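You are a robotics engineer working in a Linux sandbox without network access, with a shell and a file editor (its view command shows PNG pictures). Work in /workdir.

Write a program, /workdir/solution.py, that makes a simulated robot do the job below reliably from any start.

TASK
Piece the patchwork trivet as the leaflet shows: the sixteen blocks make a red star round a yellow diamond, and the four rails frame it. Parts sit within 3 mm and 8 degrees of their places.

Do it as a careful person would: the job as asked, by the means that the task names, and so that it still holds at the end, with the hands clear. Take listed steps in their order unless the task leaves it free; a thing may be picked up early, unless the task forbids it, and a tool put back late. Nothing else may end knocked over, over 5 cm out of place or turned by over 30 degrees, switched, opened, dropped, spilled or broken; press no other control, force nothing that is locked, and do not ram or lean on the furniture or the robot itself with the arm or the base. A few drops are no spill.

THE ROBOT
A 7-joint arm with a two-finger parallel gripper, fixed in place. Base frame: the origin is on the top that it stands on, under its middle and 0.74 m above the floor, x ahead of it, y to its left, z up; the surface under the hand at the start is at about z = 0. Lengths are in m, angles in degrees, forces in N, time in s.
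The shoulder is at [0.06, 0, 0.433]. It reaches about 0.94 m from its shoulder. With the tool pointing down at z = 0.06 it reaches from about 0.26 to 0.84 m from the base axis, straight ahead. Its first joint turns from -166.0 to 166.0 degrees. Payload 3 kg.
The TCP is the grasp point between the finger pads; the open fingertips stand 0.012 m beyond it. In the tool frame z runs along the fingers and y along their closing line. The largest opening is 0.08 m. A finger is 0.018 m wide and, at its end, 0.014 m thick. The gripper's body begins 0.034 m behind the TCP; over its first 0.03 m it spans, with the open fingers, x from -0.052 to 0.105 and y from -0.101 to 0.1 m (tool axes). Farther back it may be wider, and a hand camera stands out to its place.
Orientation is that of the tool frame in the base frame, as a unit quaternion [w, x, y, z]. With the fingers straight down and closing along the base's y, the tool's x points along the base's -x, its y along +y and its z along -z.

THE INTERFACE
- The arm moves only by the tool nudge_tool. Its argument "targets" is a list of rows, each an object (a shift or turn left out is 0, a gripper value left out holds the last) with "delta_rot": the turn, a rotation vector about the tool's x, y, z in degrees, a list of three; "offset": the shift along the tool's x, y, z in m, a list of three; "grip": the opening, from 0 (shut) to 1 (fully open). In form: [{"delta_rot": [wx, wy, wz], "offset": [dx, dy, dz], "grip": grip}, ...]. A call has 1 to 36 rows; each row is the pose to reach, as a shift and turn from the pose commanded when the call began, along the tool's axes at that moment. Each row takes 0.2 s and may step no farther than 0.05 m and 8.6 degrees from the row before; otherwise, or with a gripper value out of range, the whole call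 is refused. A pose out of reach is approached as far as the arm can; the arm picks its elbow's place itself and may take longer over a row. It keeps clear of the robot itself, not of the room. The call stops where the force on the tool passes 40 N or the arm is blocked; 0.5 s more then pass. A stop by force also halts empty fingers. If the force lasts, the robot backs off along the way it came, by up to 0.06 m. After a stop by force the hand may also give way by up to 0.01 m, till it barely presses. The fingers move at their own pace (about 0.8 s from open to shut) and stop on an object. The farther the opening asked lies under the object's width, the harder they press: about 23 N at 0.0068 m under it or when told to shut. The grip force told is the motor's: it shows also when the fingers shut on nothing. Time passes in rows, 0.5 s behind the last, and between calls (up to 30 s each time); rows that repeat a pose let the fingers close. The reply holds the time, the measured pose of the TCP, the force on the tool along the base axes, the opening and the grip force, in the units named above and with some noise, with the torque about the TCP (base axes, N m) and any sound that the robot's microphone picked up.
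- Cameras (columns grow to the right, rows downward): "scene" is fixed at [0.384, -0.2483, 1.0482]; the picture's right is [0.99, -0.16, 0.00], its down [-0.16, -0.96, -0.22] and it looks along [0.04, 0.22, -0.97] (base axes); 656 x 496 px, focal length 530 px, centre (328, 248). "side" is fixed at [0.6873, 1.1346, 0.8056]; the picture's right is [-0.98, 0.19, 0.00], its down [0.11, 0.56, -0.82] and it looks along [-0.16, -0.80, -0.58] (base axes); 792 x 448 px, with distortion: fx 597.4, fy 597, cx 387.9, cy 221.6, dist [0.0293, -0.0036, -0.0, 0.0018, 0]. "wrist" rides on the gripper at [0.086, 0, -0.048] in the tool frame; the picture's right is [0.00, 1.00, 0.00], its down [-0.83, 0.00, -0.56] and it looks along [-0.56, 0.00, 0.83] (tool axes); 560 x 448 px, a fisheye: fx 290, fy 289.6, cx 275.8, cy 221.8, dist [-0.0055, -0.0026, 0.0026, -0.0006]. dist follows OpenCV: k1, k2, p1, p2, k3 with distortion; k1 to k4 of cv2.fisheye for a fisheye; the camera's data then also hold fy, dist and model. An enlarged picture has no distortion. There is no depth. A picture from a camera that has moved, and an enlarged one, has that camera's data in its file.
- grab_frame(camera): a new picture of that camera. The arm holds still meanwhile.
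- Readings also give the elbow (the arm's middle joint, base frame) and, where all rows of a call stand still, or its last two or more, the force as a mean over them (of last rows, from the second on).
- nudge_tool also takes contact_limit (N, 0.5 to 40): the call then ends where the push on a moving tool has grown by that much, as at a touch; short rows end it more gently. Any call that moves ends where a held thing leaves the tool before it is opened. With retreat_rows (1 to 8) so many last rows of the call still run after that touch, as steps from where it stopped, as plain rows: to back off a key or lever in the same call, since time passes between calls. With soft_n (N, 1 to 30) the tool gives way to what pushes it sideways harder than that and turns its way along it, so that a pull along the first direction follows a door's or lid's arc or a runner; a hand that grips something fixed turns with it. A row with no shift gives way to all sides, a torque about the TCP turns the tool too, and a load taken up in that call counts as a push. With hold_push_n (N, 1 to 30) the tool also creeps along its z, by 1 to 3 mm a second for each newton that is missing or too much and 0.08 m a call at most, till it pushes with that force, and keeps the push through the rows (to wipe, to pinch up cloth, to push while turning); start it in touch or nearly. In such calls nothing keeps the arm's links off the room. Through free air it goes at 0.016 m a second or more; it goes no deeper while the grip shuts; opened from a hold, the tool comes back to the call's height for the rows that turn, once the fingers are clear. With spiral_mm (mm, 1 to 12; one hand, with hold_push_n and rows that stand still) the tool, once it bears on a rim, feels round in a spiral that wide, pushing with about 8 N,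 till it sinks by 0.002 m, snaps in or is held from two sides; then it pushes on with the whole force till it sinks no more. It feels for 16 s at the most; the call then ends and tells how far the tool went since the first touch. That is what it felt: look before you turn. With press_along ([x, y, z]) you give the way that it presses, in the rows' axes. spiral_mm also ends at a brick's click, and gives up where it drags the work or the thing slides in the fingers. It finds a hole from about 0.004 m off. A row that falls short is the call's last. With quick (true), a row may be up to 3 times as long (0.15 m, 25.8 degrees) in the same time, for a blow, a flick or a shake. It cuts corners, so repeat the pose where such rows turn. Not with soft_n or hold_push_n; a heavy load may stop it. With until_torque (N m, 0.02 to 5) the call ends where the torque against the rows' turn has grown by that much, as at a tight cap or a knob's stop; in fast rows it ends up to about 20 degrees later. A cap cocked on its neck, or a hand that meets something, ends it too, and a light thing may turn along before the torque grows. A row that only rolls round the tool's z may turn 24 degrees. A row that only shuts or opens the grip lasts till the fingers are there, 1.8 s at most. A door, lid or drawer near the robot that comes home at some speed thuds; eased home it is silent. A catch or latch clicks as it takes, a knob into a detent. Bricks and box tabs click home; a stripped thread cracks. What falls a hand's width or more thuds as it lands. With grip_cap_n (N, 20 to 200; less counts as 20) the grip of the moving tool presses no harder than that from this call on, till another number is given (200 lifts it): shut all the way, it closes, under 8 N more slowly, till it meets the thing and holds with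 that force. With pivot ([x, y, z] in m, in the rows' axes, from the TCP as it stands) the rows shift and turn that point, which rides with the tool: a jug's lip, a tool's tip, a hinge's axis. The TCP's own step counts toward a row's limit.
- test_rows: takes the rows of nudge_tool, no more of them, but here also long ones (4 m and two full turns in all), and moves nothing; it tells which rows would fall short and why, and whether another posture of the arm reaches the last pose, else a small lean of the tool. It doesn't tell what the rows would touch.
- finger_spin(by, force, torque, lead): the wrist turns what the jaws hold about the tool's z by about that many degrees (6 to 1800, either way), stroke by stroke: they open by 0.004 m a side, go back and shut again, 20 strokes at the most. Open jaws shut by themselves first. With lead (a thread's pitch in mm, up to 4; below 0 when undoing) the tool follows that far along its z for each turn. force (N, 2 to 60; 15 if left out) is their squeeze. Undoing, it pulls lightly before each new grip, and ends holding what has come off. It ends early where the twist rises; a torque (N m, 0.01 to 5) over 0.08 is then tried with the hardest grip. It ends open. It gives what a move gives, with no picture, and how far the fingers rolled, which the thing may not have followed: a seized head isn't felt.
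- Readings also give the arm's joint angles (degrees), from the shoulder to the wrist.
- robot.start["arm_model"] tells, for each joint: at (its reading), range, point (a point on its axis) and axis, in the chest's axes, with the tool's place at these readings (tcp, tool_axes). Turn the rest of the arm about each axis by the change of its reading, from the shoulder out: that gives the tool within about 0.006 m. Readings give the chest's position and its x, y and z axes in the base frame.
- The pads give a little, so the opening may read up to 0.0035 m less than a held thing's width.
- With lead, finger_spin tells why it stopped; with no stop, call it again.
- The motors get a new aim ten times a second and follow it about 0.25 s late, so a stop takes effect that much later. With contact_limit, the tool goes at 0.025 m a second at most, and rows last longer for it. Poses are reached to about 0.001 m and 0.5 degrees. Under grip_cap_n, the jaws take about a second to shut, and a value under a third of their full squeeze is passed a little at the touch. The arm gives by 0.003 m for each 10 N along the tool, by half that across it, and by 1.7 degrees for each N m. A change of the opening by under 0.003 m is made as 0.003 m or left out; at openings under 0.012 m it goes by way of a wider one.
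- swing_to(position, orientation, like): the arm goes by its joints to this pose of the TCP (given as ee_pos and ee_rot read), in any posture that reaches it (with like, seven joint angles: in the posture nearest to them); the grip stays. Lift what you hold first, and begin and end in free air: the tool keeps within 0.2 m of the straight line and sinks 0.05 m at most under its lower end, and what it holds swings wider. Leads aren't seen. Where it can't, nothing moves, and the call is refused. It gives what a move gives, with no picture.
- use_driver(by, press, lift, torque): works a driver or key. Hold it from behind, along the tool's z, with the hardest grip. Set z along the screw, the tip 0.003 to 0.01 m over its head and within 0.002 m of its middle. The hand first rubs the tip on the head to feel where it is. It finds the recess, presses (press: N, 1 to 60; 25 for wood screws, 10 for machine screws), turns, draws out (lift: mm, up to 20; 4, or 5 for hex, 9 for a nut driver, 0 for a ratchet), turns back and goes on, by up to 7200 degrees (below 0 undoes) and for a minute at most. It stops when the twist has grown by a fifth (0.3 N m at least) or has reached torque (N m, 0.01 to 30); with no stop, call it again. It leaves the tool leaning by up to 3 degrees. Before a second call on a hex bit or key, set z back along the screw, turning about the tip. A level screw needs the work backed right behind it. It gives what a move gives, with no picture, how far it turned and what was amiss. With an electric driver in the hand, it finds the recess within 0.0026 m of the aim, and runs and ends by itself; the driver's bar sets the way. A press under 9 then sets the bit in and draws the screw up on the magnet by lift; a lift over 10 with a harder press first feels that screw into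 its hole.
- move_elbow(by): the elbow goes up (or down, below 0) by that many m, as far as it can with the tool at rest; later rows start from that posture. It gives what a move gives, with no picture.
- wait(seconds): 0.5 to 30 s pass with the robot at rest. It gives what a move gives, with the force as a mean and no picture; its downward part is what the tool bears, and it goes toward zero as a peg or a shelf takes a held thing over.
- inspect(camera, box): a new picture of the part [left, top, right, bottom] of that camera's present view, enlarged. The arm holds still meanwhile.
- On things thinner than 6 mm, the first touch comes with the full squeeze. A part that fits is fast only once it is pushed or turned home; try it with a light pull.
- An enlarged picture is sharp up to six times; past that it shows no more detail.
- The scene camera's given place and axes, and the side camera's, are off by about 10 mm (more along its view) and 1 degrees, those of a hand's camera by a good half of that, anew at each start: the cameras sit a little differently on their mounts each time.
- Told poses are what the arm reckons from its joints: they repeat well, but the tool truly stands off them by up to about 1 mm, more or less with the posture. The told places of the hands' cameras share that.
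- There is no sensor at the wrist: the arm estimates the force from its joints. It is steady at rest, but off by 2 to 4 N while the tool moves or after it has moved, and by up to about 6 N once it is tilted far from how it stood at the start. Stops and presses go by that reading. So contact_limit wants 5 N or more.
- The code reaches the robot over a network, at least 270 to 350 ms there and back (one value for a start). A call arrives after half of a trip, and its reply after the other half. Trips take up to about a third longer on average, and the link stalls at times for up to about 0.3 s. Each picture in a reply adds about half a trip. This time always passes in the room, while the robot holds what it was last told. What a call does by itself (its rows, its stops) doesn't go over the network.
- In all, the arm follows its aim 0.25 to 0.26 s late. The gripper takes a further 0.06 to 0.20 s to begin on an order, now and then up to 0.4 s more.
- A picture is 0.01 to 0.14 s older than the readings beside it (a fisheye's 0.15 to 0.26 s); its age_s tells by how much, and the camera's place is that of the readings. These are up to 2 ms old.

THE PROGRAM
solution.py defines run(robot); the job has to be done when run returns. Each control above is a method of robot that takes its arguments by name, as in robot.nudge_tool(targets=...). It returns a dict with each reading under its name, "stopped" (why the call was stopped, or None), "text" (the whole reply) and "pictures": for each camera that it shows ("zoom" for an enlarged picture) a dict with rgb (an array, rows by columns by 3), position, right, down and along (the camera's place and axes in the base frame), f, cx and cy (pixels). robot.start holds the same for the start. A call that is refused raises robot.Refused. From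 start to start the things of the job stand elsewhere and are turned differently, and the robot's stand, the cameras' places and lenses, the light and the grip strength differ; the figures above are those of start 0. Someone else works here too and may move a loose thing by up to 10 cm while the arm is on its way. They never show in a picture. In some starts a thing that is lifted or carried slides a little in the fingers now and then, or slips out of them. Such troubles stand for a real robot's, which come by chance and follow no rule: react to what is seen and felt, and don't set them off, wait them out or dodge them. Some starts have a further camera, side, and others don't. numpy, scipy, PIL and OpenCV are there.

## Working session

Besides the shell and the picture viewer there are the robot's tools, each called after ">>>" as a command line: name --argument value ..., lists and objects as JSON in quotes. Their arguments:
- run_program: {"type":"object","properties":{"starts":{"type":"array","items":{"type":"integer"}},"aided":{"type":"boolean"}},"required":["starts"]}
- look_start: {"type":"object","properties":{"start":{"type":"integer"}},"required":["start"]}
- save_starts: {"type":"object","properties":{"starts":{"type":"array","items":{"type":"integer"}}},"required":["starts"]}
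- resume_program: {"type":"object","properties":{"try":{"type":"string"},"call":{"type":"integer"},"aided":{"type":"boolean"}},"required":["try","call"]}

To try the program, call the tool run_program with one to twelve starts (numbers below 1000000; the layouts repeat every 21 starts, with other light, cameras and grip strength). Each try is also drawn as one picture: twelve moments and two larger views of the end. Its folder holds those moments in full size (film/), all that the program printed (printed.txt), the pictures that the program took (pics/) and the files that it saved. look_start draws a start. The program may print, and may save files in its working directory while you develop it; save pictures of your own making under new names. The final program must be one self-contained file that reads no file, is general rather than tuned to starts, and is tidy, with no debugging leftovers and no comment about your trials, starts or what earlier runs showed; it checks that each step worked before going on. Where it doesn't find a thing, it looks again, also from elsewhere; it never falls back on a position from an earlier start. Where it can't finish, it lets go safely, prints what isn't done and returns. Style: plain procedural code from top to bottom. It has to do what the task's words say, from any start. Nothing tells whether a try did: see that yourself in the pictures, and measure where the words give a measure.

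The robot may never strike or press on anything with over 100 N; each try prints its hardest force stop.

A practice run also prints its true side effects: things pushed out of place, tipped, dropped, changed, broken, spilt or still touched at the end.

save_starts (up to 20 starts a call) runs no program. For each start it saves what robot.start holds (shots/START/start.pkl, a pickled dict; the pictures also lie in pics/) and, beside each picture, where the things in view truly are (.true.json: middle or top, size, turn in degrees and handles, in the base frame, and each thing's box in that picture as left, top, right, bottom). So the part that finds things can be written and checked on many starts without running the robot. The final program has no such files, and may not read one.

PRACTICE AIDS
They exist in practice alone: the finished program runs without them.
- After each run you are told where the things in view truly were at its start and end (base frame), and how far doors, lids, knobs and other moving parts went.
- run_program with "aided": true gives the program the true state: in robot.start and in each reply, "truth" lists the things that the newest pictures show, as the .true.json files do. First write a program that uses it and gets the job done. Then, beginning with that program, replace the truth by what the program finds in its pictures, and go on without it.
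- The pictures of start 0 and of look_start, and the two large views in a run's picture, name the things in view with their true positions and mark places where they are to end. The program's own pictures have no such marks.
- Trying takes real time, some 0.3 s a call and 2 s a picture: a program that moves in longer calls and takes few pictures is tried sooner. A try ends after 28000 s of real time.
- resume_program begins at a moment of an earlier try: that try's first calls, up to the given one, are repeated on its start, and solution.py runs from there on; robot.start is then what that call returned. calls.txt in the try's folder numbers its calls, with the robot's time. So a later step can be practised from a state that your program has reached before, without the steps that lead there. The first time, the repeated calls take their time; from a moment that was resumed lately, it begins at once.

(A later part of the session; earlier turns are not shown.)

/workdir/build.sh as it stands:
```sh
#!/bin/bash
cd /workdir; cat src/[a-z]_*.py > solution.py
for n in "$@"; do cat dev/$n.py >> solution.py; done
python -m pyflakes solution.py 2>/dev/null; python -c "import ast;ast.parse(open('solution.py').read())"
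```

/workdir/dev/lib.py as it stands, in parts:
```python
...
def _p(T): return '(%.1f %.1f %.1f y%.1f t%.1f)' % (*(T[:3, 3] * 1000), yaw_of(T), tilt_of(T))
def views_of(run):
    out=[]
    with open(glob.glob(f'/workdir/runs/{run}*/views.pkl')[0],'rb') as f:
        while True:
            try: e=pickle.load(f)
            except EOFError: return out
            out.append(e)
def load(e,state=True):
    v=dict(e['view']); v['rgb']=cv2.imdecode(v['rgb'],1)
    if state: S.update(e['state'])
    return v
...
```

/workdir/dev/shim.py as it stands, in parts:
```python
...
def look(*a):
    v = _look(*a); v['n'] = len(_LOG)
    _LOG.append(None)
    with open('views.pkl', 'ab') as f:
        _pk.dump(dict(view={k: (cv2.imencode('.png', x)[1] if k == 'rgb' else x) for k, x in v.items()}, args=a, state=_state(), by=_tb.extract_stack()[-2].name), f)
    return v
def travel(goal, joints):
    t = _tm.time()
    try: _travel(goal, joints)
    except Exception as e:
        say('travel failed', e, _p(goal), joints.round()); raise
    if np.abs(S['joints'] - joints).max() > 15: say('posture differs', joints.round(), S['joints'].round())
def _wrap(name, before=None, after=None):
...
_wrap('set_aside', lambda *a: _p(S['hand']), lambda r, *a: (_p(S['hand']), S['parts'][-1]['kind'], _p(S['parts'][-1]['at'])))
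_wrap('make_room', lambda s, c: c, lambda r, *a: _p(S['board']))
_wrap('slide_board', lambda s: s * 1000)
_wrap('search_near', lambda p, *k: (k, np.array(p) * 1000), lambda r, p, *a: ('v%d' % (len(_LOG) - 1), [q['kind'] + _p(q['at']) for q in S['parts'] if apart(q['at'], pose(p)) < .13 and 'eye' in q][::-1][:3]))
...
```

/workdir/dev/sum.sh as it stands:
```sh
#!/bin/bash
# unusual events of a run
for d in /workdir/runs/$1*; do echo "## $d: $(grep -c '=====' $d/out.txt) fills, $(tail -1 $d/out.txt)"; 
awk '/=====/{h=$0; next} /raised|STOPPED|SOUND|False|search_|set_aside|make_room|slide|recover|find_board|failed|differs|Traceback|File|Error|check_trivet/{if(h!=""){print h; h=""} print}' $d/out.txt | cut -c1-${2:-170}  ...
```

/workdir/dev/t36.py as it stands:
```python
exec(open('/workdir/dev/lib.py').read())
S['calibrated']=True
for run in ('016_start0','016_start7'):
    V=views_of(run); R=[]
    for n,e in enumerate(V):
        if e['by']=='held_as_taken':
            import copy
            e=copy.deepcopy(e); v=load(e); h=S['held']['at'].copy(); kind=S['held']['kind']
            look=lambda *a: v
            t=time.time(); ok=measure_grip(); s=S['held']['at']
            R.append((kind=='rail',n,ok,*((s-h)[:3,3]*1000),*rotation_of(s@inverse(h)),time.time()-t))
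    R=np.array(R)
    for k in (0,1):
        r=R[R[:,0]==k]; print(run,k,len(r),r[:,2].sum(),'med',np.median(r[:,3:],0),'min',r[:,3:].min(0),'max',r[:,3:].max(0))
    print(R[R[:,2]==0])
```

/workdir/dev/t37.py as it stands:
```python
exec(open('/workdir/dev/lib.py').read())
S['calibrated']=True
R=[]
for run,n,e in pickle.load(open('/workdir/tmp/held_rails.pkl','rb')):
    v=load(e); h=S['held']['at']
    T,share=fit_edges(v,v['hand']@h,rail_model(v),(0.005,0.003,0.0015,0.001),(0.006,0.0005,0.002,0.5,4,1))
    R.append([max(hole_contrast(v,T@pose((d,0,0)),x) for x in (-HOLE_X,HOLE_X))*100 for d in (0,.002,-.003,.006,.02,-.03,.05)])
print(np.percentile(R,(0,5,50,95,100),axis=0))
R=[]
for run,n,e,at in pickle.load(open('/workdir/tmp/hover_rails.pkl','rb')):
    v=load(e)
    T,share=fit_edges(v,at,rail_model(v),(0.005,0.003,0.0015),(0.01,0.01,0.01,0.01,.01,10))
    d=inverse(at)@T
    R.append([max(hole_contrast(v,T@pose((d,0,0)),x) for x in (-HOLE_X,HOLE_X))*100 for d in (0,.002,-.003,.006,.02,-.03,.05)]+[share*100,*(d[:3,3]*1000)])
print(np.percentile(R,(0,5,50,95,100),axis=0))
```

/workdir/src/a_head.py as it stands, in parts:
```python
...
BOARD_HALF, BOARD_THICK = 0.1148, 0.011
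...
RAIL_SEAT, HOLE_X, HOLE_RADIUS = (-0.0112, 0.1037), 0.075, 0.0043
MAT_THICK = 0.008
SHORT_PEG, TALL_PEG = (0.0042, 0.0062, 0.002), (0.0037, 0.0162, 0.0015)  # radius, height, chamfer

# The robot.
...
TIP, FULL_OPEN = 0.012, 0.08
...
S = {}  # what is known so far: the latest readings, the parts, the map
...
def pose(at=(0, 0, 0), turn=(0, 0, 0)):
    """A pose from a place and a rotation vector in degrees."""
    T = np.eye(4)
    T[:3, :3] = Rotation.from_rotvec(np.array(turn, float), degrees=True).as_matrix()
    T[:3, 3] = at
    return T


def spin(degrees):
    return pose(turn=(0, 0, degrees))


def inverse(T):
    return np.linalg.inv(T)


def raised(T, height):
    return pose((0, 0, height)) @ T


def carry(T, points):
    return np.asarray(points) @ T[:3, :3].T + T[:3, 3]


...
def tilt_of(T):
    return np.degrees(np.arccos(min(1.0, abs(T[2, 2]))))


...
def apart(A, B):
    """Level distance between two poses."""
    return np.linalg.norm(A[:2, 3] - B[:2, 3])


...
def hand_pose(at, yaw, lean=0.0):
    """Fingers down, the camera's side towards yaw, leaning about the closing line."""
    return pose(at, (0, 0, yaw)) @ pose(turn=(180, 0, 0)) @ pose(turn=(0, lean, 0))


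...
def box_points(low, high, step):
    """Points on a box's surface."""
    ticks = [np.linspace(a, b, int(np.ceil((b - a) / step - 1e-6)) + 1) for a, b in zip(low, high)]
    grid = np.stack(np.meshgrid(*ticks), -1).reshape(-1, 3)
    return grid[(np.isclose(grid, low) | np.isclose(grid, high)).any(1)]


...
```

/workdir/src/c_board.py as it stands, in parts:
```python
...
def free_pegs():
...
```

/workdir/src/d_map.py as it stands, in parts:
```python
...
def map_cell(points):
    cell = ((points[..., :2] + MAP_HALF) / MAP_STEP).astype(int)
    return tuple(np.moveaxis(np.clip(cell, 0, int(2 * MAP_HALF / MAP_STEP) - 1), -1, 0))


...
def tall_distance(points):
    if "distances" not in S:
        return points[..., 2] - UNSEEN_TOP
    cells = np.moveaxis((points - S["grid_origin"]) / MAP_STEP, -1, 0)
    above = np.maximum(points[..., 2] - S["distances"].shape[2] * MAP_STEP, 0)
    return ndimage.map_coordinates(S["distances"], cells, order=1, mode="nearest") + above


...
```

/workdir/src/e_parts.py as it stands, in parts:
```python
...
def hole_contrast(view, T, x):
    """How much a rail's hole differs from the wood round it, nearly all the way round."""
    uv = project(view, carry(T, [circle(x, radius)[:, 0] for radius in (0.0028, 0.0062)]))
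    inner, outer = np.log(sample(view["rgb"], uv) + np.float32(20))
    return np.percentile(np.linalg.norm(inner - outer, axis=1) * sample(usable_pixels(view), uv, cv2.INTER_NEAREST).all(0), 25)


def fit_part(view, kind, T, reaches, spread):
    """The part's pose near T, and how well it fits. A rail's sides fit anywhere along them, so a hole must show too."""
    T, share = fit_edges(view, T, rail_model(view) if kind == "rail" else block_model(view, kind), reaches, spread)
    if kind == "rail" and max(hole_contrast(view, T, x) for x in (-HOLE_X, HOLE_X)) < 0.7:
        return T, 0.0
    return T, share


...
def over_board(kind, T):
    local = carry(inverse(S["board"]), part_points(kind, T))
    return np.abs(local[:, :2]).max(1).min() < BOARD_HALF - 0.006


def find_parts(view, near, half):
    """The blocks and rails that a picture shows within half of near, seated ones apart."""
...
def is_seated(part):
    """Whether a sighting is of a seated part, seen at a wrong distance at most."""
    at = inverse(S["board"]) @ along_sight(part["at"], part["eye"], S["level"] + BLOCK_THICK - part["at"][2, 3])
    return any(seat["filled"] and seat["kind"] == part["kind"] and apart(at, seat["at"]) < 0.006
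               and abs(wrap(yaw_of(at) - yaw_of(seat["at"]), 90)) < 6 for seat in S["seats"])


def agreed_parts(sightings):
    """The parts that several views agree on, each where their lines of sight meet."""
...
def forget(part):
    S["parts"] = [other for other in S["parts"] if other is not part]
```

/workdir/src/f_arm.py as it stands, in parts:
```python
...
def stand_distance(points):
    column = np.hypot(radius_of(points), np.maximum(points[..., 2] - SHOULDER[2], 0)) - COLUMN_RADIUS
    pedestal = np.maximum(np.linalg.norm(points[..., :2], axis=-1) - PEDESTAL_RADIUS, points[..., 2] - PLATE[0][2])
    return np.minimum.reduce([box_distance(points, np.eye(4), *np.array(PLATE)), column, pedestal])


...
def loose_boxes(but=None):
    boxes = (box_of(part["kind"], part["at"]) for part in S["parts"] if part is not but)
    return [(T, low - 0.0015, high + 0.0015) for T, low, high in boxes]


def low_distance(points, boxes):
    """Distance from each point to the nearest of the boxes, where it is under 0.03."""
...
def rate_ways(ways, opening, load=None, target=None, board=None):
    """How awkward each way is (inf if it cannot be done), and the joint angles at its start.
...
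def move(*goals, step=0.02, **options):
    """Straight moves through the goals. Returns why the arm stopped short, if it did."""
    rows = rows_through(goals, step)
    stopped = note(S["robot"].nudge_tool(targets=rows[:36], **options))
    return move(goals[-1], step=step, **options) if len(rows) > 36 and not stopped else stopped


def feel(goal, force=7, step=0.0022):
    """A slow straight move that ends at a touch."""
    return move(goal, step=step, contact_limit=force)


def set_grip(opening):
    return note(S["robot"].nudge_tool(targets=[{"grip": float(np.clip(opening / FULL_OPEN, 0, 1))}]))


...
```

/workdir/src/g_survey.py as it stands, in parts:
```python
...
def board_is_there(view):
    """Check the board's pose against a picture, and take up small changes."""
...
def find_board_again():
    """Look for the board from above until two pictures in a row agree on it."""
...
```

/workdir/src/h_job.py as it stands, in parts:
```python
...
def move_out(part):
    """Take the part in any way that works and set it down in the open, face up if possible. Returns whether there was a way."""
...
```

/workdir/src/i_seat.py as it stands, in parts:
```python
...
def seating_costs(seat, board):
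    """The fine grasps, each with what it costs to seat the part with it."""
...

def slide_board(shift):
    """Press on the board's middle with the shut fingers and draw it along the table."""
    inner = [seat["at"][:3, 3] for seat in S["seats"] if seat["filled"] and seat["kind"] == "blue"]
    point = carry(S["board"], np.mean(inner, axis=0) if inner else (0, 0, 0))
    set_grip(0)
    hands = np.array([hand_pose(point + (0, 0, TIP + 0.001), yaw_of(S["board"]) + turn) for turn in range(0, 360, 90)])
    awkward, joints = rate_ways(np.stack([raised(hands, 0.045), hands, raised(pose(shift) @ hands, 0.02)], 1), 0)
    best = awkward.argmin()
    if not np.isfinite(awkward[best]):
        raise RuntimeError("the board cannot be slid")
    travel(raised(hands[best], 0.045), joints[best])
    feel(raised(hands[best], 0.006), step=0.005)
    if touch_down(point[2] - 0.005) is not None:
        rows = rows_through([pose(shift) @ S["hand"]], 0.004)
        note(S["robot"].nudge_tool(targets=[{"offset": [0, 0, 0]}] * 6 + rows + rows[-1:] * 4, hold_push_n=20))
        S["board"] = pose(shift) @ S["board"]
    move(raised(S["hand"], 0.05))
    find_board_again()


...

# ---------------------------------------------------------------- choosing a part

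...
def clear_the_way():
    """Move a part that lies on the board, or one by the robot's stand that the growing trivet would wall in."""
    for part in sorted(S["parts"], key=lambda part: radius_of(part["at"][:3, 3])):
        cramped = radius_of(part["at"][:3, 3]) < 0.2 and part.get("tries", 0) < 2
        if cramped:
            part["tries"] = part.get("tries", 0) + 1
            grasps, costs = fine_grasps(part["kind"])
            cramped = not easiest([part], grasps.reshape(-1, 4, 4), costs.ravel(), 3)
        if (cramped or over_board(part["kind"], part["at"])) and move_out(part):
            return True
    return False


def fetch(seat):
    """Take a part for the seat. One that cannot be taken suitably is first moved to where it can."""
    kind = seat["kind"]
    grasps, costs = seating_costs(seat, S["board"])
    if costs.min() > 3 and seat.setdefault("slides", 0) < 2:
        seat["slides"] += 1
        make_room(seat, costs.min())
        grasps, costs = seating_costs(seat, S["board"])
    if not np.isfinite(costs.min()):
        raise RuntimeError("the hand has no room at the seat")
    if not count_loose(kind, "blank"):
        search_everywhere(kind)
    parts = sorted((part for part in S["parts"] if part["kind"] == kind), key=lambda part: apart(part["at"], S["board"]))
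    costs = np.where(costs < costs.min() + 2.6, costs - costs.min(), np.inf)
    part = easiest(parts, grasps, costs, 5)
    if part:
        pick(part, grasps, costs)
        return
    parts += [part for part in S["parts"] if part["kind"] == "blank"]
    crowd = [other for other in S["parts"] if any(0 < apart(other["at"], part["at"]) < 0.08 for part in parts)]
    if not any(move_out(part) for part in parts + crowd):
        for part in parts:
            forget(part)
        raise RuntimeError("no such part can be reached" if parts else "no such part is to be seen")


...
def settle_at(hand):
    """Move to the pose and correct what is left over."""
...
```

```bash
cd /workdir && sed -i 's/cv2.INTER_NEAREST).all(0), 25)/cv2.INTER_NEAREST).all(0), 35)/' src/e_parts.py && python dev/t37.py && sed -i 's/for x in (-HOLE_X, HOLE_X)) < 0.7:/for x in (-HOLE_X, HOLE_X)) < 0.15:/' src/e_parts.py && python dev/t36.py; ls dev/*.py tmp/*.pkl; ls runs
```

```text
[[ 12.7   5.6   4.6   2.7   0.9   1.3   2.3]
 [ 24.6  16.8   7.    4.5   1.6   1.6   2.8]
 [103.8  35.1  14.6   8.4   5.    4.3   4.8]
 [214.6  89.8  51.9  15.3  10.4  11.8  12.2]
 [259.1 135.8  90.2  18.4  15.5  26.   46. ]]
[[ 17.5   5.2   5.4   2.5   2.6   1.9   0.   48.7  -1.9  -1.7 -12.2]
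 [ 74.   18.1   6.4   3.1   3.2   2.7   1.9  55.4  -0.9  -0.7  -1.1]
 [104.9  35.2   9.4   6.5   5.4   6.5   3.9  81.   -0.2   0.    0.6]
 [160.   99.6  13.9  10.1  13.8  32.1   5.7  88.8   0.7   0.9   1.1]
 [186.8 137.3 134.7  12.2  14.5  35.2   7.5  90.    2.7   1.8   1.6]]
016_start0 0 17 17.0 med [ 0.  -0.1 -0.   0.   0.   0.   0.2] min [-1.4 -0.3 -0.6 -0.1 -0.6 -0.4  0.1] max [1.  0.  2.7 0.1 0.7 0.4 0.2]
016_start0 1 75 75.0 med [ 1.9 -0.1  1.1  0.   1.5  0.   0.3] min [-7.1 -0.8 -1.9 -0.1 -3.3 -0.5  0.2] max [3.  0.1 6.  0.1 3.8 0.5 0.4]
[]
016_start7 0 16 16.0 med [ 0.1 -0.   0.1  0.  -0.  -0.1  0.1] min [-1.3 -0.4 -0.2 -0.1 -0.6 -0.5  0.1] max [0.8 0.1 0.7 0.2 0.5 0.2 0.1]
016_start7 1 60 60.0 med [ 1.  -0.1  0.5  0.  -0.3 -0.1  0.3] min [-5.4 -0.2 -0.1 -0.  -3.  -0.5  0.2] max [ 3.4 -0.   3.9  0.1  4.1  0.3  0.4]
[]
dev/base.py
dev/e1.py
dev/e2.py
dev/e3.py
dev/e4.py
dev/e5.py
dev/e6.py
dev/e7.py
dev/e8.py
dev/fit1.py
dev/k.py
dev/lib.py
dev/shim.py
dev/t1.py
dev/t10.py
dev/t11.py
dev/t12.py
dev/t13.py
dev/t14.py
dev/t15.py
dev/t2.py
dev/t20.py
dev/t21.py
dev/t22.py
dev/t23.py
dev/t24.py
dev/t25.py
dev/t26.py
dev/t3.py
dev/t30.py
dev/t31.py
dev/t32.py
dev/t33.py
dev/t34.py
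dev/t35.py
dev/t36.py
dev/t37.py
dev/t4.py
dev/t5.py
dev/t6.py
dev/t7.py
dev/t8.py
dev/t9.py
dev/x.py
tmp/H14.pkl
tmp/H20.pkl
tmp/H4.pkl
tmp/H7.pkl
tmp/S0.pkl
tmp/S14.pkl
tmp/S20.pkl
tmp/S4.pkl
tmp/S7.pkl
tmp/cal0.pkl
tmp/cal14.pkl
tmp/cal20.pkl
tmp/cal4.pkl
tmp/cal7.pkl
tmp/fit1.pkl
tmp/held_rails.pkl
tmp/hover_rails.pkl
003_start0
004_start16
005_start0
006_start0
007_start14
007_start20
007_start4
007_start7
008_start0
009_start0
010_start0
011_start0
012_start0
013_start0
014_start0
015_start0
015_start7
016_start0
016_start7
```

```bash
cd /workdir && cat dev/t26.py | head -30; cat > dev/t38.py <<'E'
exec(open('/workdir/dev/lib.py').read())
import collections
for run in sys.argv[1:]:
    V=views_of(run); S.clear(); S.update(pickle.load(open(glob.glob(f'/workdir/runs/{run}*/S.pkl')[0],'rb')))
    views=[load(e,False) for e in V[:20] if e['by']=='sweep']
    t=time.time()
    sight=[p for v in views for p in find_parts(v,v['told'][:3,3],.5)]
    S['parts']=agreed_parts(sight)
    print(run,len(views),'%.0fs'%(time.time()-t),dict(collections.Counter(p['kind'] for p in S['parts'])),'rail sightings',[sum(apart(q['at'],p['at'])<.016 for q in sight) for p in S['parts'] if p['kind']=='rail'], 'least',min(sum(apart(q['at'],p['at'])<.016 for q in sight) for p in S['parts']))
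    for n,e in enumerate(V):
        if e['by']=='view_from_above':
            v=load(e); P=find_parts(v,e['args'][0],.2)
            P=[p['kind']+_p(p['at']) for p in P if over_board(p['kind'],p['at']) or tilt_of(p['at'])>2]
            if P: print('  ',n,P)
E
python dev/t38.py 016_start0 016_start7
```

```text
exec(open('dev/lib.py').read())
start(0); S.update(pickle.load(open('runs/015_start0/S.pkl','rb'))); V=views_of('015_start0')
for n in (20,21,22,25,26,27,32,35,36,37,41,43,44,45,46):
    v=load(V[n]); pt=V[n]['args'][0]; t=time.time()
    print(n,' '.join(p['kind']+_p(p['at']) for p in find_parts(v,pt,.2) if p['kind'] in('blank','cream')),'%.1f'%(time.time()-t))
016_start0 14 7s {'cream': 4, 'red': 8, 'rail': 4, 'blue': 4} rail sightings [np.int64(6), np.int64(10), np.int64(6), np.int64(10)] least 4
016_start7 14 8s {'cream': 4, 'red': 8, 'rail': 4, 'blue': 4} rail sightings [np.int64(6), np.int64(13), np.int64(6), np.int64(8)] least 4
   28 ['red(482.5 -74.5 40.4 y80.8 t0.0)']
   31 ['red(444.4 -131.7 38.1 y146.0 t11.8)']
   76 ['blue(412.4 -15.0 31.0 y44.3 t0.0)', 'red(441.2 17.2 34.9 y136.1 t0.0)', 'blue(414.5 -80.2 33.1 y-133.4 t0.0)', 'red(378.3 14.3 37.5 y-43.5 t0.0)', 'cream(418.5 -143.8 30.7 y46.5 t0.0)', 'cream(318.5 -52.6 29.8 y47.9 t0.0)', 'cream(409.8 47.0 31.6 y47.5 t0.0)', 'red(385.6 -116.1 27.1 y-42.9 t5.2)', 'red(482.5 -78.0 27.8 y46.6 t0.0)', 'red(350.0 -83.3 30.1 y49.3 t8.6)', 'red(347.9 -19.7 36.5 y-132.2 t0.0)', 'blue(446.0 -46.3 32.4 y-43.2 t0.0)', 'red(446.7 -109.9 36.2 y137.8 t3.9)', 'blue(381.6 -48.7 29.9 y138.0 t0.0)', 'red(474.3 -14.7 35.4 y-133.7 t0.0)']
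   78 ['blue(412.3 -14.9 30.7 y44.6 t0.0)', 'blue(414.2 -80.0 33.4 y-133.4 t0.0)', 'cream(418.8 -144.4 29.3 y46.5 t0.0)', 'cream(318.2 -52.8 28.3 y47.8 t0.0)', 'cream(410.2 47.6 29.2 y47.4 t0.0)', 'red(440.6 17.1 35.2 y136.1 t0.0)', 'red(378.4 14.6 35.5 y-43.5 t0.0)', 'red(385.5 -116.5 26.0 y-42.7 t6.8)', 'red(347.6 -19.6 36.6 y-132.0 t0.0)', 'red(446.4 -109.8 36.0 y137.9 t4.0)', 'blue(381.7 -48.9 28.9 y137.8 t0.0)', 'red(349.8 -83.0 30.9 y49.5 t8.8)', 'red(482.0 -77.6 28.0 y47.3 t0.0)', 'blue(445.2 -45.8 33.8 y-42.6 t0.0)', 'red(475.2 -14.3 33.8 y-132.7 t0.0)']
```

```bash
cd /workdir && python - <<'E'
def sub(f,a,b,new):
    s=open(f).read(); i=s.index(a); j=s.index(b,i); open(f,'w').write(s[:i]+new+s[j:])
def rep(f,a,b):
    s=open(f).read(); assert s.count(a)==1,(f,a,s.count(a)); open(f,'w').write(s.replace(a,b))
sub('src/i_seat.py','def slide_board','# ---------------------------------------------------------------- choosing','''def plan_slide(shift):
    """The best hand pose for drawing the board along by the two tall pegs at a corner, with its joint angles; or None."""
    pegs = [at for at, size in free_pegs() if size == TALL_PEG]
    hands = [S["board"] @ hand_pose((*(a + b) / 2, TIP + 0.004), np.degrees(np.arctan2(*(a - b)[::-1])) + 90)
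             for a, b in itertools.permutations(pegs, 2) if np.linalg.norm(a - b) < 0.05]
    if not hands:
        return None
    ways = np.stack([raised(hands, 0.04), hands], 1)
    awkward, joints = rate_ways(ways, PEG_GRIP + 0.01)
    awkward += rate_ways(pose(shift) @ ways, PEG_GRIP + 0.01, board=pose(shift) @ S["board"])[0]
    best = awkward.argmin()
    return (hands[best], joints[best]) if np.isfinite(awkward[best]) else None


def slide_board(shift, hand, joints):
    set_grip(PEG_GRIP + 0.01)
    travel(raised(hand, 0.04), joints)
    if not board_is_there(look()):
        return find_board_again()
    settle_at(raised(hand, 0.018))
    if not feel(hand, step=0.003) and not set_grip(PEG_GRIP - 0.008) and abs(S["opening"] - PEG_GRIP) < 0.004:
        feel(pose(shift) @ S["hand"], 18, 0.004)
        S["board"] = pose((*(S["hand"] - hand)[:2, 3], 0)) @ S["board"]
    set_grip(PEG_GRIP + 0.01)
    move(raised(S["hand"], 0.04))
    find_board_again()


def make_room(needy):
    """Slide the board a little if that gives the hand more room at these seats; it stays within 45 mm of where it stood."""
    def awkwardness(board):
        return sum(np.clip(seating_costs(seat, board)[1].min(), 2, 20) for seat in needy)

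    rim = box_points((-BOARD_HALF, -BOARD_HALF, 0), (BOARD_HALF, BOARD_HALF, 0), 0.01)
    best = awkwardness(S["board"]) - 1, None
    for length, angle in itertools.product((0.015, 0.025, 0.035, 0.044), range(0, 360, 15)):
        shift = carry(S["home"] @ spin(angle), (length, 0, 0)) - S["board"][:3, 3]
        board = pose(shift) @ S["board"]
        points = carry(board, rim)
        room = min(low_distance(points, loose_boxes()).min(), tall_distance(points).min() + 0.003, stand_distance(points).min())
        new = np.abs(carry(inverse(S["home"]), points)[:, :2]).max(1) > BOARD_HALF + 0.008
        cost = 40 * np.linalg.norm(shift) + min((S["heights"][map_cell(points[new])] > MAT_THICK * 0.6).sum() / 3, 6)
        if room > 0.002 and cost + 2 * len(needy) < best[0]:
            cost += awkwardness(board)
            if cost < best[0] and (plan := plan_slide(shift)):
                best = cost, (shift, *plan)
    if best[1]:
        slide_board(*best[1])


''')
rep('src/a_head.py','MAT_THICK = 0.008\n','MAT_THICK = 0.008\nPEG_GRIP = 0.051  # across the two tall pegs at a corner\n')
rep('src/i_seat.py','''    if costs.min() > 3 and seat.setdefault("slides", 0) < 2:
        seat["slides"] += 1
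        make_room(seat, costs.min())
        grasps''','''    needy = [other for other in S["seats"] if other is seat or other["kind"] == kind == "rail" and not other["filled"]]
    if seat.setdefault("slides", 0) < 3 and any(seating_costs(other, S["board"])[1].min() > 4 for other in needy):
        seat["slides"] += 1
        make_room(needy)
        grasps''')
rep('src/i_seat.py','''        if (cramped or over_board(part["kind"], part["at"])) and move_out(part):
            return True
''','''        if over_board(part["kind"], part["at"]):
            find_board_again()
            if "eye" in part and is_seated(part):
                forget(part)
                return True
        if (cramped or over_board(part["kind"], part["at"])) and move_out(part):
            return True
''')
rep('dev/shim.py',"_wrap('make_room', lambda s, c: c,","_wrap('make_room', lambda s: [round(seating_costs(x, S['board'])[1].min(), 1) for x in s],")
rep('dev/shim.py',"lambda s: s * 1000","lambda s, h, j: (s * 1000, _p(h))")
E
cat > dev/t39.py <<'E'
exec(open('/workdir/dev/lib.py').read())
def slide_board(shift,hand,joints):
    print('  slide',shift*1000,'in board',(inverse(S['board'])[:3,:3]@shift)*1000,_p(inverse(S['board'])@hand),joints); S['board']=pose(shift)@S['board']
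for f in sys.argv[1:]:
    S.clear(); S.update(pickle.load(open(f,'rb'))); S.setdefault('home',S['board']); S.setdefault('shunned',[])
    print(f)
    c=[]
    for s in S['seats']:
        if s['kind']=='rail':
            S['parts']=[p for p in S['parts'] if p['kind']=='rail']
        c.append(seating_costs(s,S['board'])[1].min()); s['filled']=s['kind']!='rail'
    print(np.array(c))
    needy=S['seats'][16:]
    if max(c[16:])>4:
        t=time.time(); make_room(needy); print('  ',np.array([seating_costs(s,S['board'])[1].min() for s in needy]),time.time()-t)
E
python dev/t39.py runs/016_start0/S.pkl runs/016_start7/S.pkl tmp/S4.pkl tmp/S14.pkl tmp/S20.pkl
```

```text
runs/016_start0/S.pkl
[0.3 0.  0.  0.8 0.  0.8 0.9 1.1 0.  0.9 1.2 1.4 0.3 1.1 1.4 2.2 0.8 0.8 1.5 1.3]
runs/016_start7/S.pkl
[1.  0.8 0.8 0.8 0.  0.8 0.9 1.  0.  1.  1.2 1.3 0.4 1.2 1.4 2.2 inf 0.8 1.8 1.2]
  slide [-18.8  29.5   0. ] in board [ -9.1 -33.8   0. ] (-83.7 -94.9 16.0 y66.3 t0.0) [  11.6   29.9    0.   157.4    0.    -7.2 -102.2]
   [1.8 0.8 2.1 1.4] 36.15168857574463
tmp/S4.pkl
[1.  0.7 0.8 0.8 0.  0.8 0.8 0.8 0.  0.8 0.8 0.8 0.3 0.8 0.8 0.8 inf 0.8 0.8 0.8]
  slide [-26.   23.5   0. ] in board [  0. -35.   0.] (-83.7 -94.9 16.0 y-113.7 t0.0) [ 20.8  36.8   0.  132.8  -0.   10.4  86.6]
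   [1.6 0.8 0.8 0.8] 36.67209601402283
tmp/S14.pkl
[0.3 0.  0.  0.9 0.  0.8 1.  1.2 0.  1.1 1.3 2.  0.5 1.3 2.3 2.3 0.8 0.8 2.  1.4]
tmp/S20.pkl
[0.3 0.  0.  0.8 0.  0.8 0.8 0.8 0.  0.8 0.9 1.1 0.3 0.8 1.1 2.4 2.5 0.8 1.2 1. ]
```

```bash
cd /workdir && python - <<'E'
def rep(f,a,b):
    s=open(f).read(); assert s.count(a)==1,(f,a,s.count(a)); open(f,'w').write(s.replace(a,b))
rep('src/i_seat.py','''    def awkwardness(board):
        return sum(np.clip(seating_costs(seat, board)[1].min(), 2, 20) for seat in needy)

''','''    def awkwardness(seat, board):
        return np.clip(seating_costs(seat, board)[1].min() - 2, 0, 20)

    needy = sorted(needy, key=lambda seat: -awkwardness(seat, S["board"]))
''')
rep('src/i_seat.py','best = awkwardness(S["board"]) - 1, None','best = sum(awkwardness(seat, S["board"]) for seat in needy) - 1, None')
rep('src/i_seat.py','''        if room > 0.002 and cost + 2 * len(needy) < best[0]:
            cost += awkwardness(board)
            if cost < best[0] and (plan := plan_slide(shift)):
                best = cost, (shift, *plan)
''','''        for seat in needy:
            cost += awkwardness(seat, board) if room > 0.002 and cost < best[0] else np.inf
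        if cost < best[0] and (plan := plan_slide(shift)):
            best = cost, (shift, *plan)
''')
E
python dev/t39.py runs/016_start7/S.pkl; ./build.sh shim
```

```text
runs/016_start7/S.pkl
[1.  0.8 0.8 0.8 0.  0.8 0.9 1.  0.  1.  1.2 1.3 0.4 1.2 1.4 2.2 inf 0.8 1.8 1.2]
  slide [-18.8  29.5   0. ] in board [ -9.1 -33.8   0. ] (-83.7 -94.9 16.0 y66.3 t0.0) [  11.6   29.9    0.   157.4    0.    -7.2 -102.2]
   [1.8 0.8 2.1 1.4] 6.136412858963013
```

>>> run_program --starts '[25,28]'

```text
start 25: the program ran to its end; ended at 1247 s after 801 calls; force stops 0; side effects: none; picture: runs/017_start25/film.png
truly, at the start (base frame, m): trivet backboard middle [0.536, 0.048, 0.013], turned -132.0 degrees; cream quilt block middle [0.811, 0.32, 0.015], turned 134.0 degrees; red and cream quilt block middle [0.644, 0.398, 0.015], turned -137.0 degrees; red and cream quilt block middle [0.752, 0.39, 0.015], turned 43.0 degrees; cream quilt block middle [0.6, 0.224, 0.015], turned -176.0 degrees; red and cream quilt block middle [0.787, 0.193, 0.015], turned 76.0 degrees; blue and yellow quilt block middle [0.34, -0.028, 0.015], turned -40.0 degrees; blue and yellow quilt block middle [0.872, 0.225, 0.015], turned -131.0 degrees; red and cream quilt block middle [0.698, 0.313, 0.015], turned 46.0 degrees; red and cream quilt block middle [0.751, 0.26, 0.015], turned 42.0 degrees; blue and yellow quilt block middle [0.394, -0.08, 0.015], turned 47.0 degrees; blue and yellow quilt block middle [0.297, 0.048, 0.015], turned -126.0 degrees; red and cream quilt block middle [0.739, 0.129, 0.015], turned -167.0 degrees; cream quilt block middle [0.449, -0.131, 0.015], turned 137.0 degrees; red and cream quilt block middle [0.691, 0.2, 0.015],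 turned -137.0 degrees; red and cream quilt block middle [0.705, 0.426, 0.015], turned -47.0 degrees
truly, at the end (base frame, m): trivet backboard middle [0.515, 0.071, 0.013], turned -130.0 degrees; cream quilt block middle [0.419, 0.062, 0.018], turned 140.0 degrees; red and cream quilt block middle [0.454, 0.033, 0.018], turned -130.0 degrees; red and cream quilt block middle [0.447, 0.098, 0.018], turned 50.0 degrees; cream quilt block middle [0.613, 0.079, 0.018], turned 140.0 degrees; red and cream quilt block middle [0.578, 0.109, 0.018], turned 50.0 degrees; blue and yellow quilt block middle [0.519, 0.038, 0.018], turned 50.0 degrees; blue and yellow quilt block middle [0.483, 0.067, 0.018], turned -40.0 degrees; red and cream quilt block middle [0.542, 0.138, 0.018], turned -40.0 degrees; red and cream quilt block middle [0.489, 0.003, 0.018], turned 140.0 degrees; blue and yellow quilt block middle [0.548, 0.073, 0.018], turned 141.0 degrees; blue and yellow quilt block middle [0.513, 0.103, 0.018], turned -130.0 degrees; red and cream quilt block middle [0.554, 0.009, 0.018], turned -40.0 degrees; cream quilt block middle [0.524, -0.027, 0.018], turned 140.0 degrees; red and cream quilt block middle [0.584, 0.044, 0.018], turned -129.0 degrees; red and cream quilt block middle [0.477, 0.133, 0.018], turned 140.0 degrees
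Trouble with a red part: the held thing left the tool; the commanded pose is now the measured one
Trouble with a rail part: the board is lost
Trouble with a rail part: the board is lost
Trouble with a rail part: the board is lost
Trouble with a rail part: the board is lost
Trouble with a rail part: the board is lost
Trouble with a rail part: the board is lost
Giving up: the board is lost
Not done: no part at seats 20 (rail)

start 28: the program ran to its end; ended at 875 s after 705 calls; force stops 0; side effects: none; picture: runs/017_start28/film.png
truly, at the start (base frame, m): trivet backboard middle [0.416, -0.055, 0.013], turned -133.0 degrees; cream quilt block middle [0.708, 0.208, 0.015], turned 133.0 degrees; red and cream quilt block middle [0.527, 0.306, 0.013], turned 140.0 degrees; red and cream quilt block middle [0.656, 0.262, 0.015], turned 135.0 degrees; cream quilt block middle [0.535, 0.143, 0.015], turned -133.0 degrees; red and cream quilt block middle [0.599, 0.106, 0.015], turned -53.0 degrees; blue and yellow quilt block middle [0.226, -0.121, 0.015], turned -39.0 degrees; blue and yellow quilt block middle [0.77, 0.145, 0.015], turned 163.0 degrees; red and cream quilt block middle [0.593, 0.225, 0.015], turned -36.0 degrees; red and cream quilt block middle [0.632, 0.165, 0.015], turned -132.0 degrees; blue and yellow quilt block middle [0.282, -0.171, 0.015], turned 49.0 degrees; blue and yellow quilt block middle [0.174, -0.041, 0.015], turned 42.0 degrees; red and cream quilt block middle [0.613, 0.014, 0.015], turned 122.0 degrees; cream quilt block middle [0.338, -0.22, 0.015], turned 138.0 degrees; red and cream quilt block middle [0.554, 0.058, 0.015], turned -58.0 degrees; red and cream quilt block middle [0.49, 0.395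, 0.007], turned 133.0 degrees
truly, at the end (base frame, m): trivet backboard middle [0.416, -0.055, 0.013], turned -133.0 degrees; cream quilt block middle [0.708, 0.208, 0.015], turned 133.0 degrees; red and cream quilt block middle [0.527, 0.306, 0.013], turned 140.0 degrees; red and cream quilt block middle [0.656, 0.262, 0.015], turned 135.0 degrees; cream quilt block middle [0.535, 0.143, 0.015], turned -133.0 degrees; red and cream quilt block middle [0.599, 0.106, 0.015], turned -53.0 degrees; blue and yellow quilt block middle [0.226, -0.121, 0.015], turned -39.0 degrees; blue and yellow quilt block middle [0.77, 0.145, 0.015], turned 163.0 degrees; red and cream quilt block middle [0.593, 0.225, 0.015], turned -36.0 degrees; red and cream quilt block middle [0.632, 0.165, 0.015], turned -132.0 degrees; blue and yellow quilt block middle [0.282, -0.171, 0.015], turned 49.0 degrees; blue and yellow quilt block middle [0.174, -0.042, 0.015], turned 42.0 degrees; red and cream quilt block middle [0.613, 0.014, 0.015], turned 122.0 degrees; cream quilt block middle [0.338, -0.22, 0.015], turned 138.0 degrees; red and cream quilt block middle [0.554, 0.058, 0.015], turned -58.0 degrees; red and cream quilt block middle [0.49, 0.395, 0.007], turned 133.0 degrees
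part: no free route
Trouble with a blue part: no free route
Trouble with a blue part: no free route
Trouble with a red part: no free route
Trouble with a red part: no free route
Trouble with a red part: no free route
Trouble with a red part: no free route
Trouble with a red part: no free route
Trouble with a red part: no free route
Trouble with a red part: no free route
Trouble with a red part: no free route
Trouble with a red part: no free route
Trouble with a red part: no free route
Trouble with a red part: no free route
Trouble with a red part: no free route
Trouble with a blue part: no free route
Trouble with a blue part: no free route
Trouble with a blue part: no free route
Trouble with a blue part: no free route
Trouble with a blue part: no free route
Trouble with a blue part: no free route
Trouble with a blue part: no free route
Trouble with a blue part: no free route
Trouble with a blue part: no free route
Trouble with a blue part: no free route
Trouble with a blue part: no free route
Trouble with a blue part: no free route
Trouble with a red part: no free route
Trouble with a red part: no free route
Trouble with a red part: no free route
Trouble with a red part: no free route
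Trouble with a red part: no free route
Trouble with a red part: no free route
Trouble with a cream part: no free route
Trouble with a cream part: no free route
Trouble with a cream part: no free route
Trouble with a cream part: no free route
Trouble with a cream part: no free route
Trouble with a cream part: no free route
Trouble with a red part: no free route
Trouble with a red part: no free route
Trouble with a red part: no free route
Trouble with a red part: no free route
Trouble with a red part: no free route
Trouble with a red part: no free route
Trouble with a red part: no free route
Trouble with a red part: no free route
Trouble with a red part: no free route
Trouble with a red part: no free route
Trouble with a red part: no free route
Trouble with a red part: no free route
Trouble with a cream part: no free route
Trouble with a cream part: no free route
Trouble with a cream part: no free route
Trouble with a cream part: no free route
Trouble with a cream part: no free route
Trouble with a cream part: no free route
Giving up: no free route
Not done: no part at seats 1 (cream), 2 (red), 3 (red), 4 (cream), 5 (red), 6 (blue), 7 (blue), 8 (red), 9 (red), 10 (blue), 11 (blue), 12 (red), 13 (cream), 14 (red), 15 (red), 16 (cream), 17 (rail), 18 (rail), 19 (rail), 20 (rail)
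```

```bash
cd /workdir; head -24 runs/017_start28/out.txt | cut -c1-200; dev/sum.sh 017_start25 170 60
```

```text
  74|   72 touch_down -> 11.5
  87|   73 survey -> ('(416.8 -55.5 11.5 y-132.6 t0.0)', '0.0115', 20, 'cr(536 143 21) cr(461 163 21) cr(339 -221 21) cr(710 209 21) re(614 14 22) re(631 165 24) re(526 307 20) re(594 224 22) re(599 1
  87|   73 fill ('=========', 0, 'cream')
  87|   73 move_out ('blue', '(173.4 -42.4 22.0 y-137.8 t0.0)')
  88|   73 pick ('blue', '(173.4 -42.4 22.0 y-137.8 t0.0)')
 101|   90 look_at_part -> (True, 'v20', '(173.9 -42.3 23.0 y-138.1 t0.0)', '0.15')
 114|  103 close_on -> (True, '(173.7 -42.2 22.2 y-138.1 t0.0)')
 116|  105 pick -> (True, 0.0628, '(177.6 -42.8 46.0 y176.9 t50.0)', '(-2.4 -0.0 6.7 r[19.6 47.3 42. ])')
 116|  105 set_aside (177.6 -42.8 46.0 y176.9 t50.0)
 121|  105 swing raised Refused('it found no way there; nothing moved')
 123|  105 swing raised Refused('it found no way there; nothing moved')
 124|  105 swing raised Refused('it found no way there; nothing moved')
 125|  105 swing raised Refused('it found no way there; nothing moved')
 125|  105 travel failed no free route (394.3 247.1 75.6 y-135.0 t50.0) [ 40.  46.  -1. 110.  -4.  74.  -3.]
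 125|  105 set_aside raised RuntimeError('no free route')
 125|  105 move_out raised RuntimeError('no free route')
 125|  105 recover (177.6 -42.8 46.0 y176.9 t50.0)
 128|  112 measure_grip (-2.4 -0.0 6.7 r[19.6 47.3 42. ])
 130|  112 measure_grip -> (True, 'v21', '(-2.9 0.1 5.7 r[20.  47.  42.2])')
 130|  112 set_aside (177.3 -42.6 46.8 y177.0 t49.9)
 135|  112 swing raised Refused('it found no way there; nothing moved')
 137|  112 swing raised Refused('it found no way there; nothing moved')
 139|  112 swing raised Refused('it found no way there; nothing moved')
 140|  112 swing raised Refused('it found no way there; nothing moved')
## /workdir/runs/017_start25: 20 fills, 1375| 1247 END
 359|  325 fill ('=========', 7, 'red')
 367|  335 close_on -> (False, '(752.9 260.8 22.8 y-137.7 t0.0)')
 368|  337 search_near (('red',), array([752.9, 260.8,  22.8]))
 371|  339 search_near -> ('v42', ['red(697.1 205.3 22.0 y-136.4 t0.0)', 'red(699.7 314.0 22.5 y-134.2 t0.0)'])
 371|  339 pick -> (False, 0.0, '(752.9 261.7 188.9 y-120.3 t20.0)', None)
 410|  375 fill ('=========', 8, 'red')
 430|  397 STOPPED the held thing left the tool; the commanded pose is now the measured one (622.3 176.4 73.1 y168.5 t0.2) [-0.2, 1.1, 0.8]
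 430|  397 swing raised RuntimeError('the held thing left the tool; the commanded pose is now the measured one')
 430|  397 travel failed the held thing left the tool; the commanded pose is now the measured one (567.0 115.8 68.7 y137.7 t0.0) [ 13.  38.   0. 128.   0.  14.  55.]
 430|  397 lower_onto_seat raised RuntimeError('the held thing left the tool; the commanded pose is now the measured one')
 430|  397 recover (622.3 176.4 73.1 y168.5 t0.2)
 431|  399 search_near (('red',), array([622.7, 178.8,  72.9]))
 433|  401 search_near -> ('v47', ['red(625.8 191.4 22.0 y-173.3 t0.0)'])
 516|  475 fill ('=========', 10, 'blue')
 530|  486 look_at_part -> (False, 'v54', '(873.2 227.0 20.7 y49.6 t0.0)', '0.22')
 530|  486 search_near (('blue',), array([873.2, 227. ,  20.7]))
 533|  489 search_near -> ('v55', ['blue(873.5 226.0 22.0 y49.7 t0.0)', 'cream(812.7 320.9 22.0 y43.6 t0.0)'])
 533|  489 pick -> (False, 0.0, '(821.0 257.0 179.0 y150.1 t0.3)', None)
 564|  518 set_aside (868.0 227.1 83.1 y4.0 t30.1)
 580|  534 set_aside -> ('(440.6 253.1 75.3 y-134.9 t29.7)', 'blue', '(437.9 249.6 14.1 y-89.8 t0.0)')
 786|  726 fill ('=========', 15, 'cream')
 807|  747 set_aside (803.8 312.1 81.3 y-136.2 t11.7)
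 824|  762 set_aside -> ('(476.9 243.3 74.9 y-149.8 t12.2)', 'cream', '(487.2 248.7 14.6 y30.2 t0.0)')
 859|  794 fill ('=========', 16, 'rail')
 860|  794 make_room [np.float64(inf), np.float64(0.8), np.float64(0.8), np.float64(0.8)]
 865|  794 slide_board (array([-26.2,  23.4,   0. ]), '(523.8 174.9 27.8 y-66.0 t0.0)')
 914|  818 find_board_again 
 925|  826 find_board_again -> (516.5 72.2 11.8 y-129.8 t0.0)
 925|  826 make_room -> (516.5 72.2 11.8 y-129.8 t0.0)
 972|  862 fill ('=========', 17, 'rail')
1013|  897 lower_onto_seat -> (False, '(583.4 148.5 70.0 y140.3 t0.5)', '(0.4 -1.3 35.9 y0.1 t0.2)')
1013|  897 set_aside (583.4 148.5 70.0 y140.3 t0.5)
1026|  909 set_aside -> ('(452.2 251.8 76.4 y-150.6 t0.4)', 'rail', '(441.1 245.7 13.1 y29.7 t0.0)')
1029|  911 look_at_part -> (False, 'v89', '(441.1 245.7 13.1 y29.7 t0.0)', '1.00')
1029|  911 search_near (('rail',), array([441.1, 245.7,  13.1]))
1032|  914 search_near -> ('v90', ['rail(435.9 241.5 17.7 y-150.4 t0.0)'])
1032|  914 pick -> (False, 0.0, '(441.9 245.9 189.4 y-150.0 t20.0)', None)
1120|  996 fill ('=========', 19, 'rail')
1161| 1034 lower_onto_seat -> (False, '(475.7 -28.8 68.3 y140.4 t0.1)', '(1.3 0.3 35.8 y-179.9 t0.1)')
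1161| 1034 set_aside (475.7 -28.8 68.3 y140.4 t0.1)
1171| 1047 set_aside -> ('(461.4 259.2 81.7 y-150.1 t0.2)', 'rail', '(441.8 247.3 19.8 y29.9 t0.0)')
1209| 1078 lower_onto_seat -> (False, '(457.3 -14.9 70.6 y140.2 t6.2)', '(-0.1 1.0 35.7 y179.9 t0.2)')
1209| 1078 set_aside (457.3 -14.9 70.6 y140.2 t6.2)
1220| 1090 set_aside -> ('(440.1 247.1 81.9 y-150.1 t6.3)', 'rail', '(441.4 247.5 17.2 y29.9 t0.0)')
1265| 1120 let_go -> (np.False_, 'v115')
1265| 1120 find_board_again 
1279| 1137 find_board_again raised RuntimeError('the board is lost')
1279| 1137 recover (513.7 68.4 209.2 y-120.1 t20.0)
1281| 1139 search_everywhere rail
1281| 1139 find_board_again 
1295| 1155 find_board_again raised RuntimeError('the board is lost')
1295| 1155 search_everywhere raised RuntimeError('the board is lost')
1295| 1155 fetch raised RuntimeError('the board is lost')
1295| 1155 recover (512.0 72.2 209.2 y-179.9 t19.9)
1297| 1157 search_everywhere rail
1297| 1157 find_board_again 
1311| 1172 find_board_again raised RuntimeError('the board is lost')
1311| 1172 search_everywhere raised RuntimeError('the board is lost')
1311| 1172 fetch raised RuntimeError('the board is lost')
1311| 1172 recover (513.7 75.6 208.8 y120.2 t19.9)
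```

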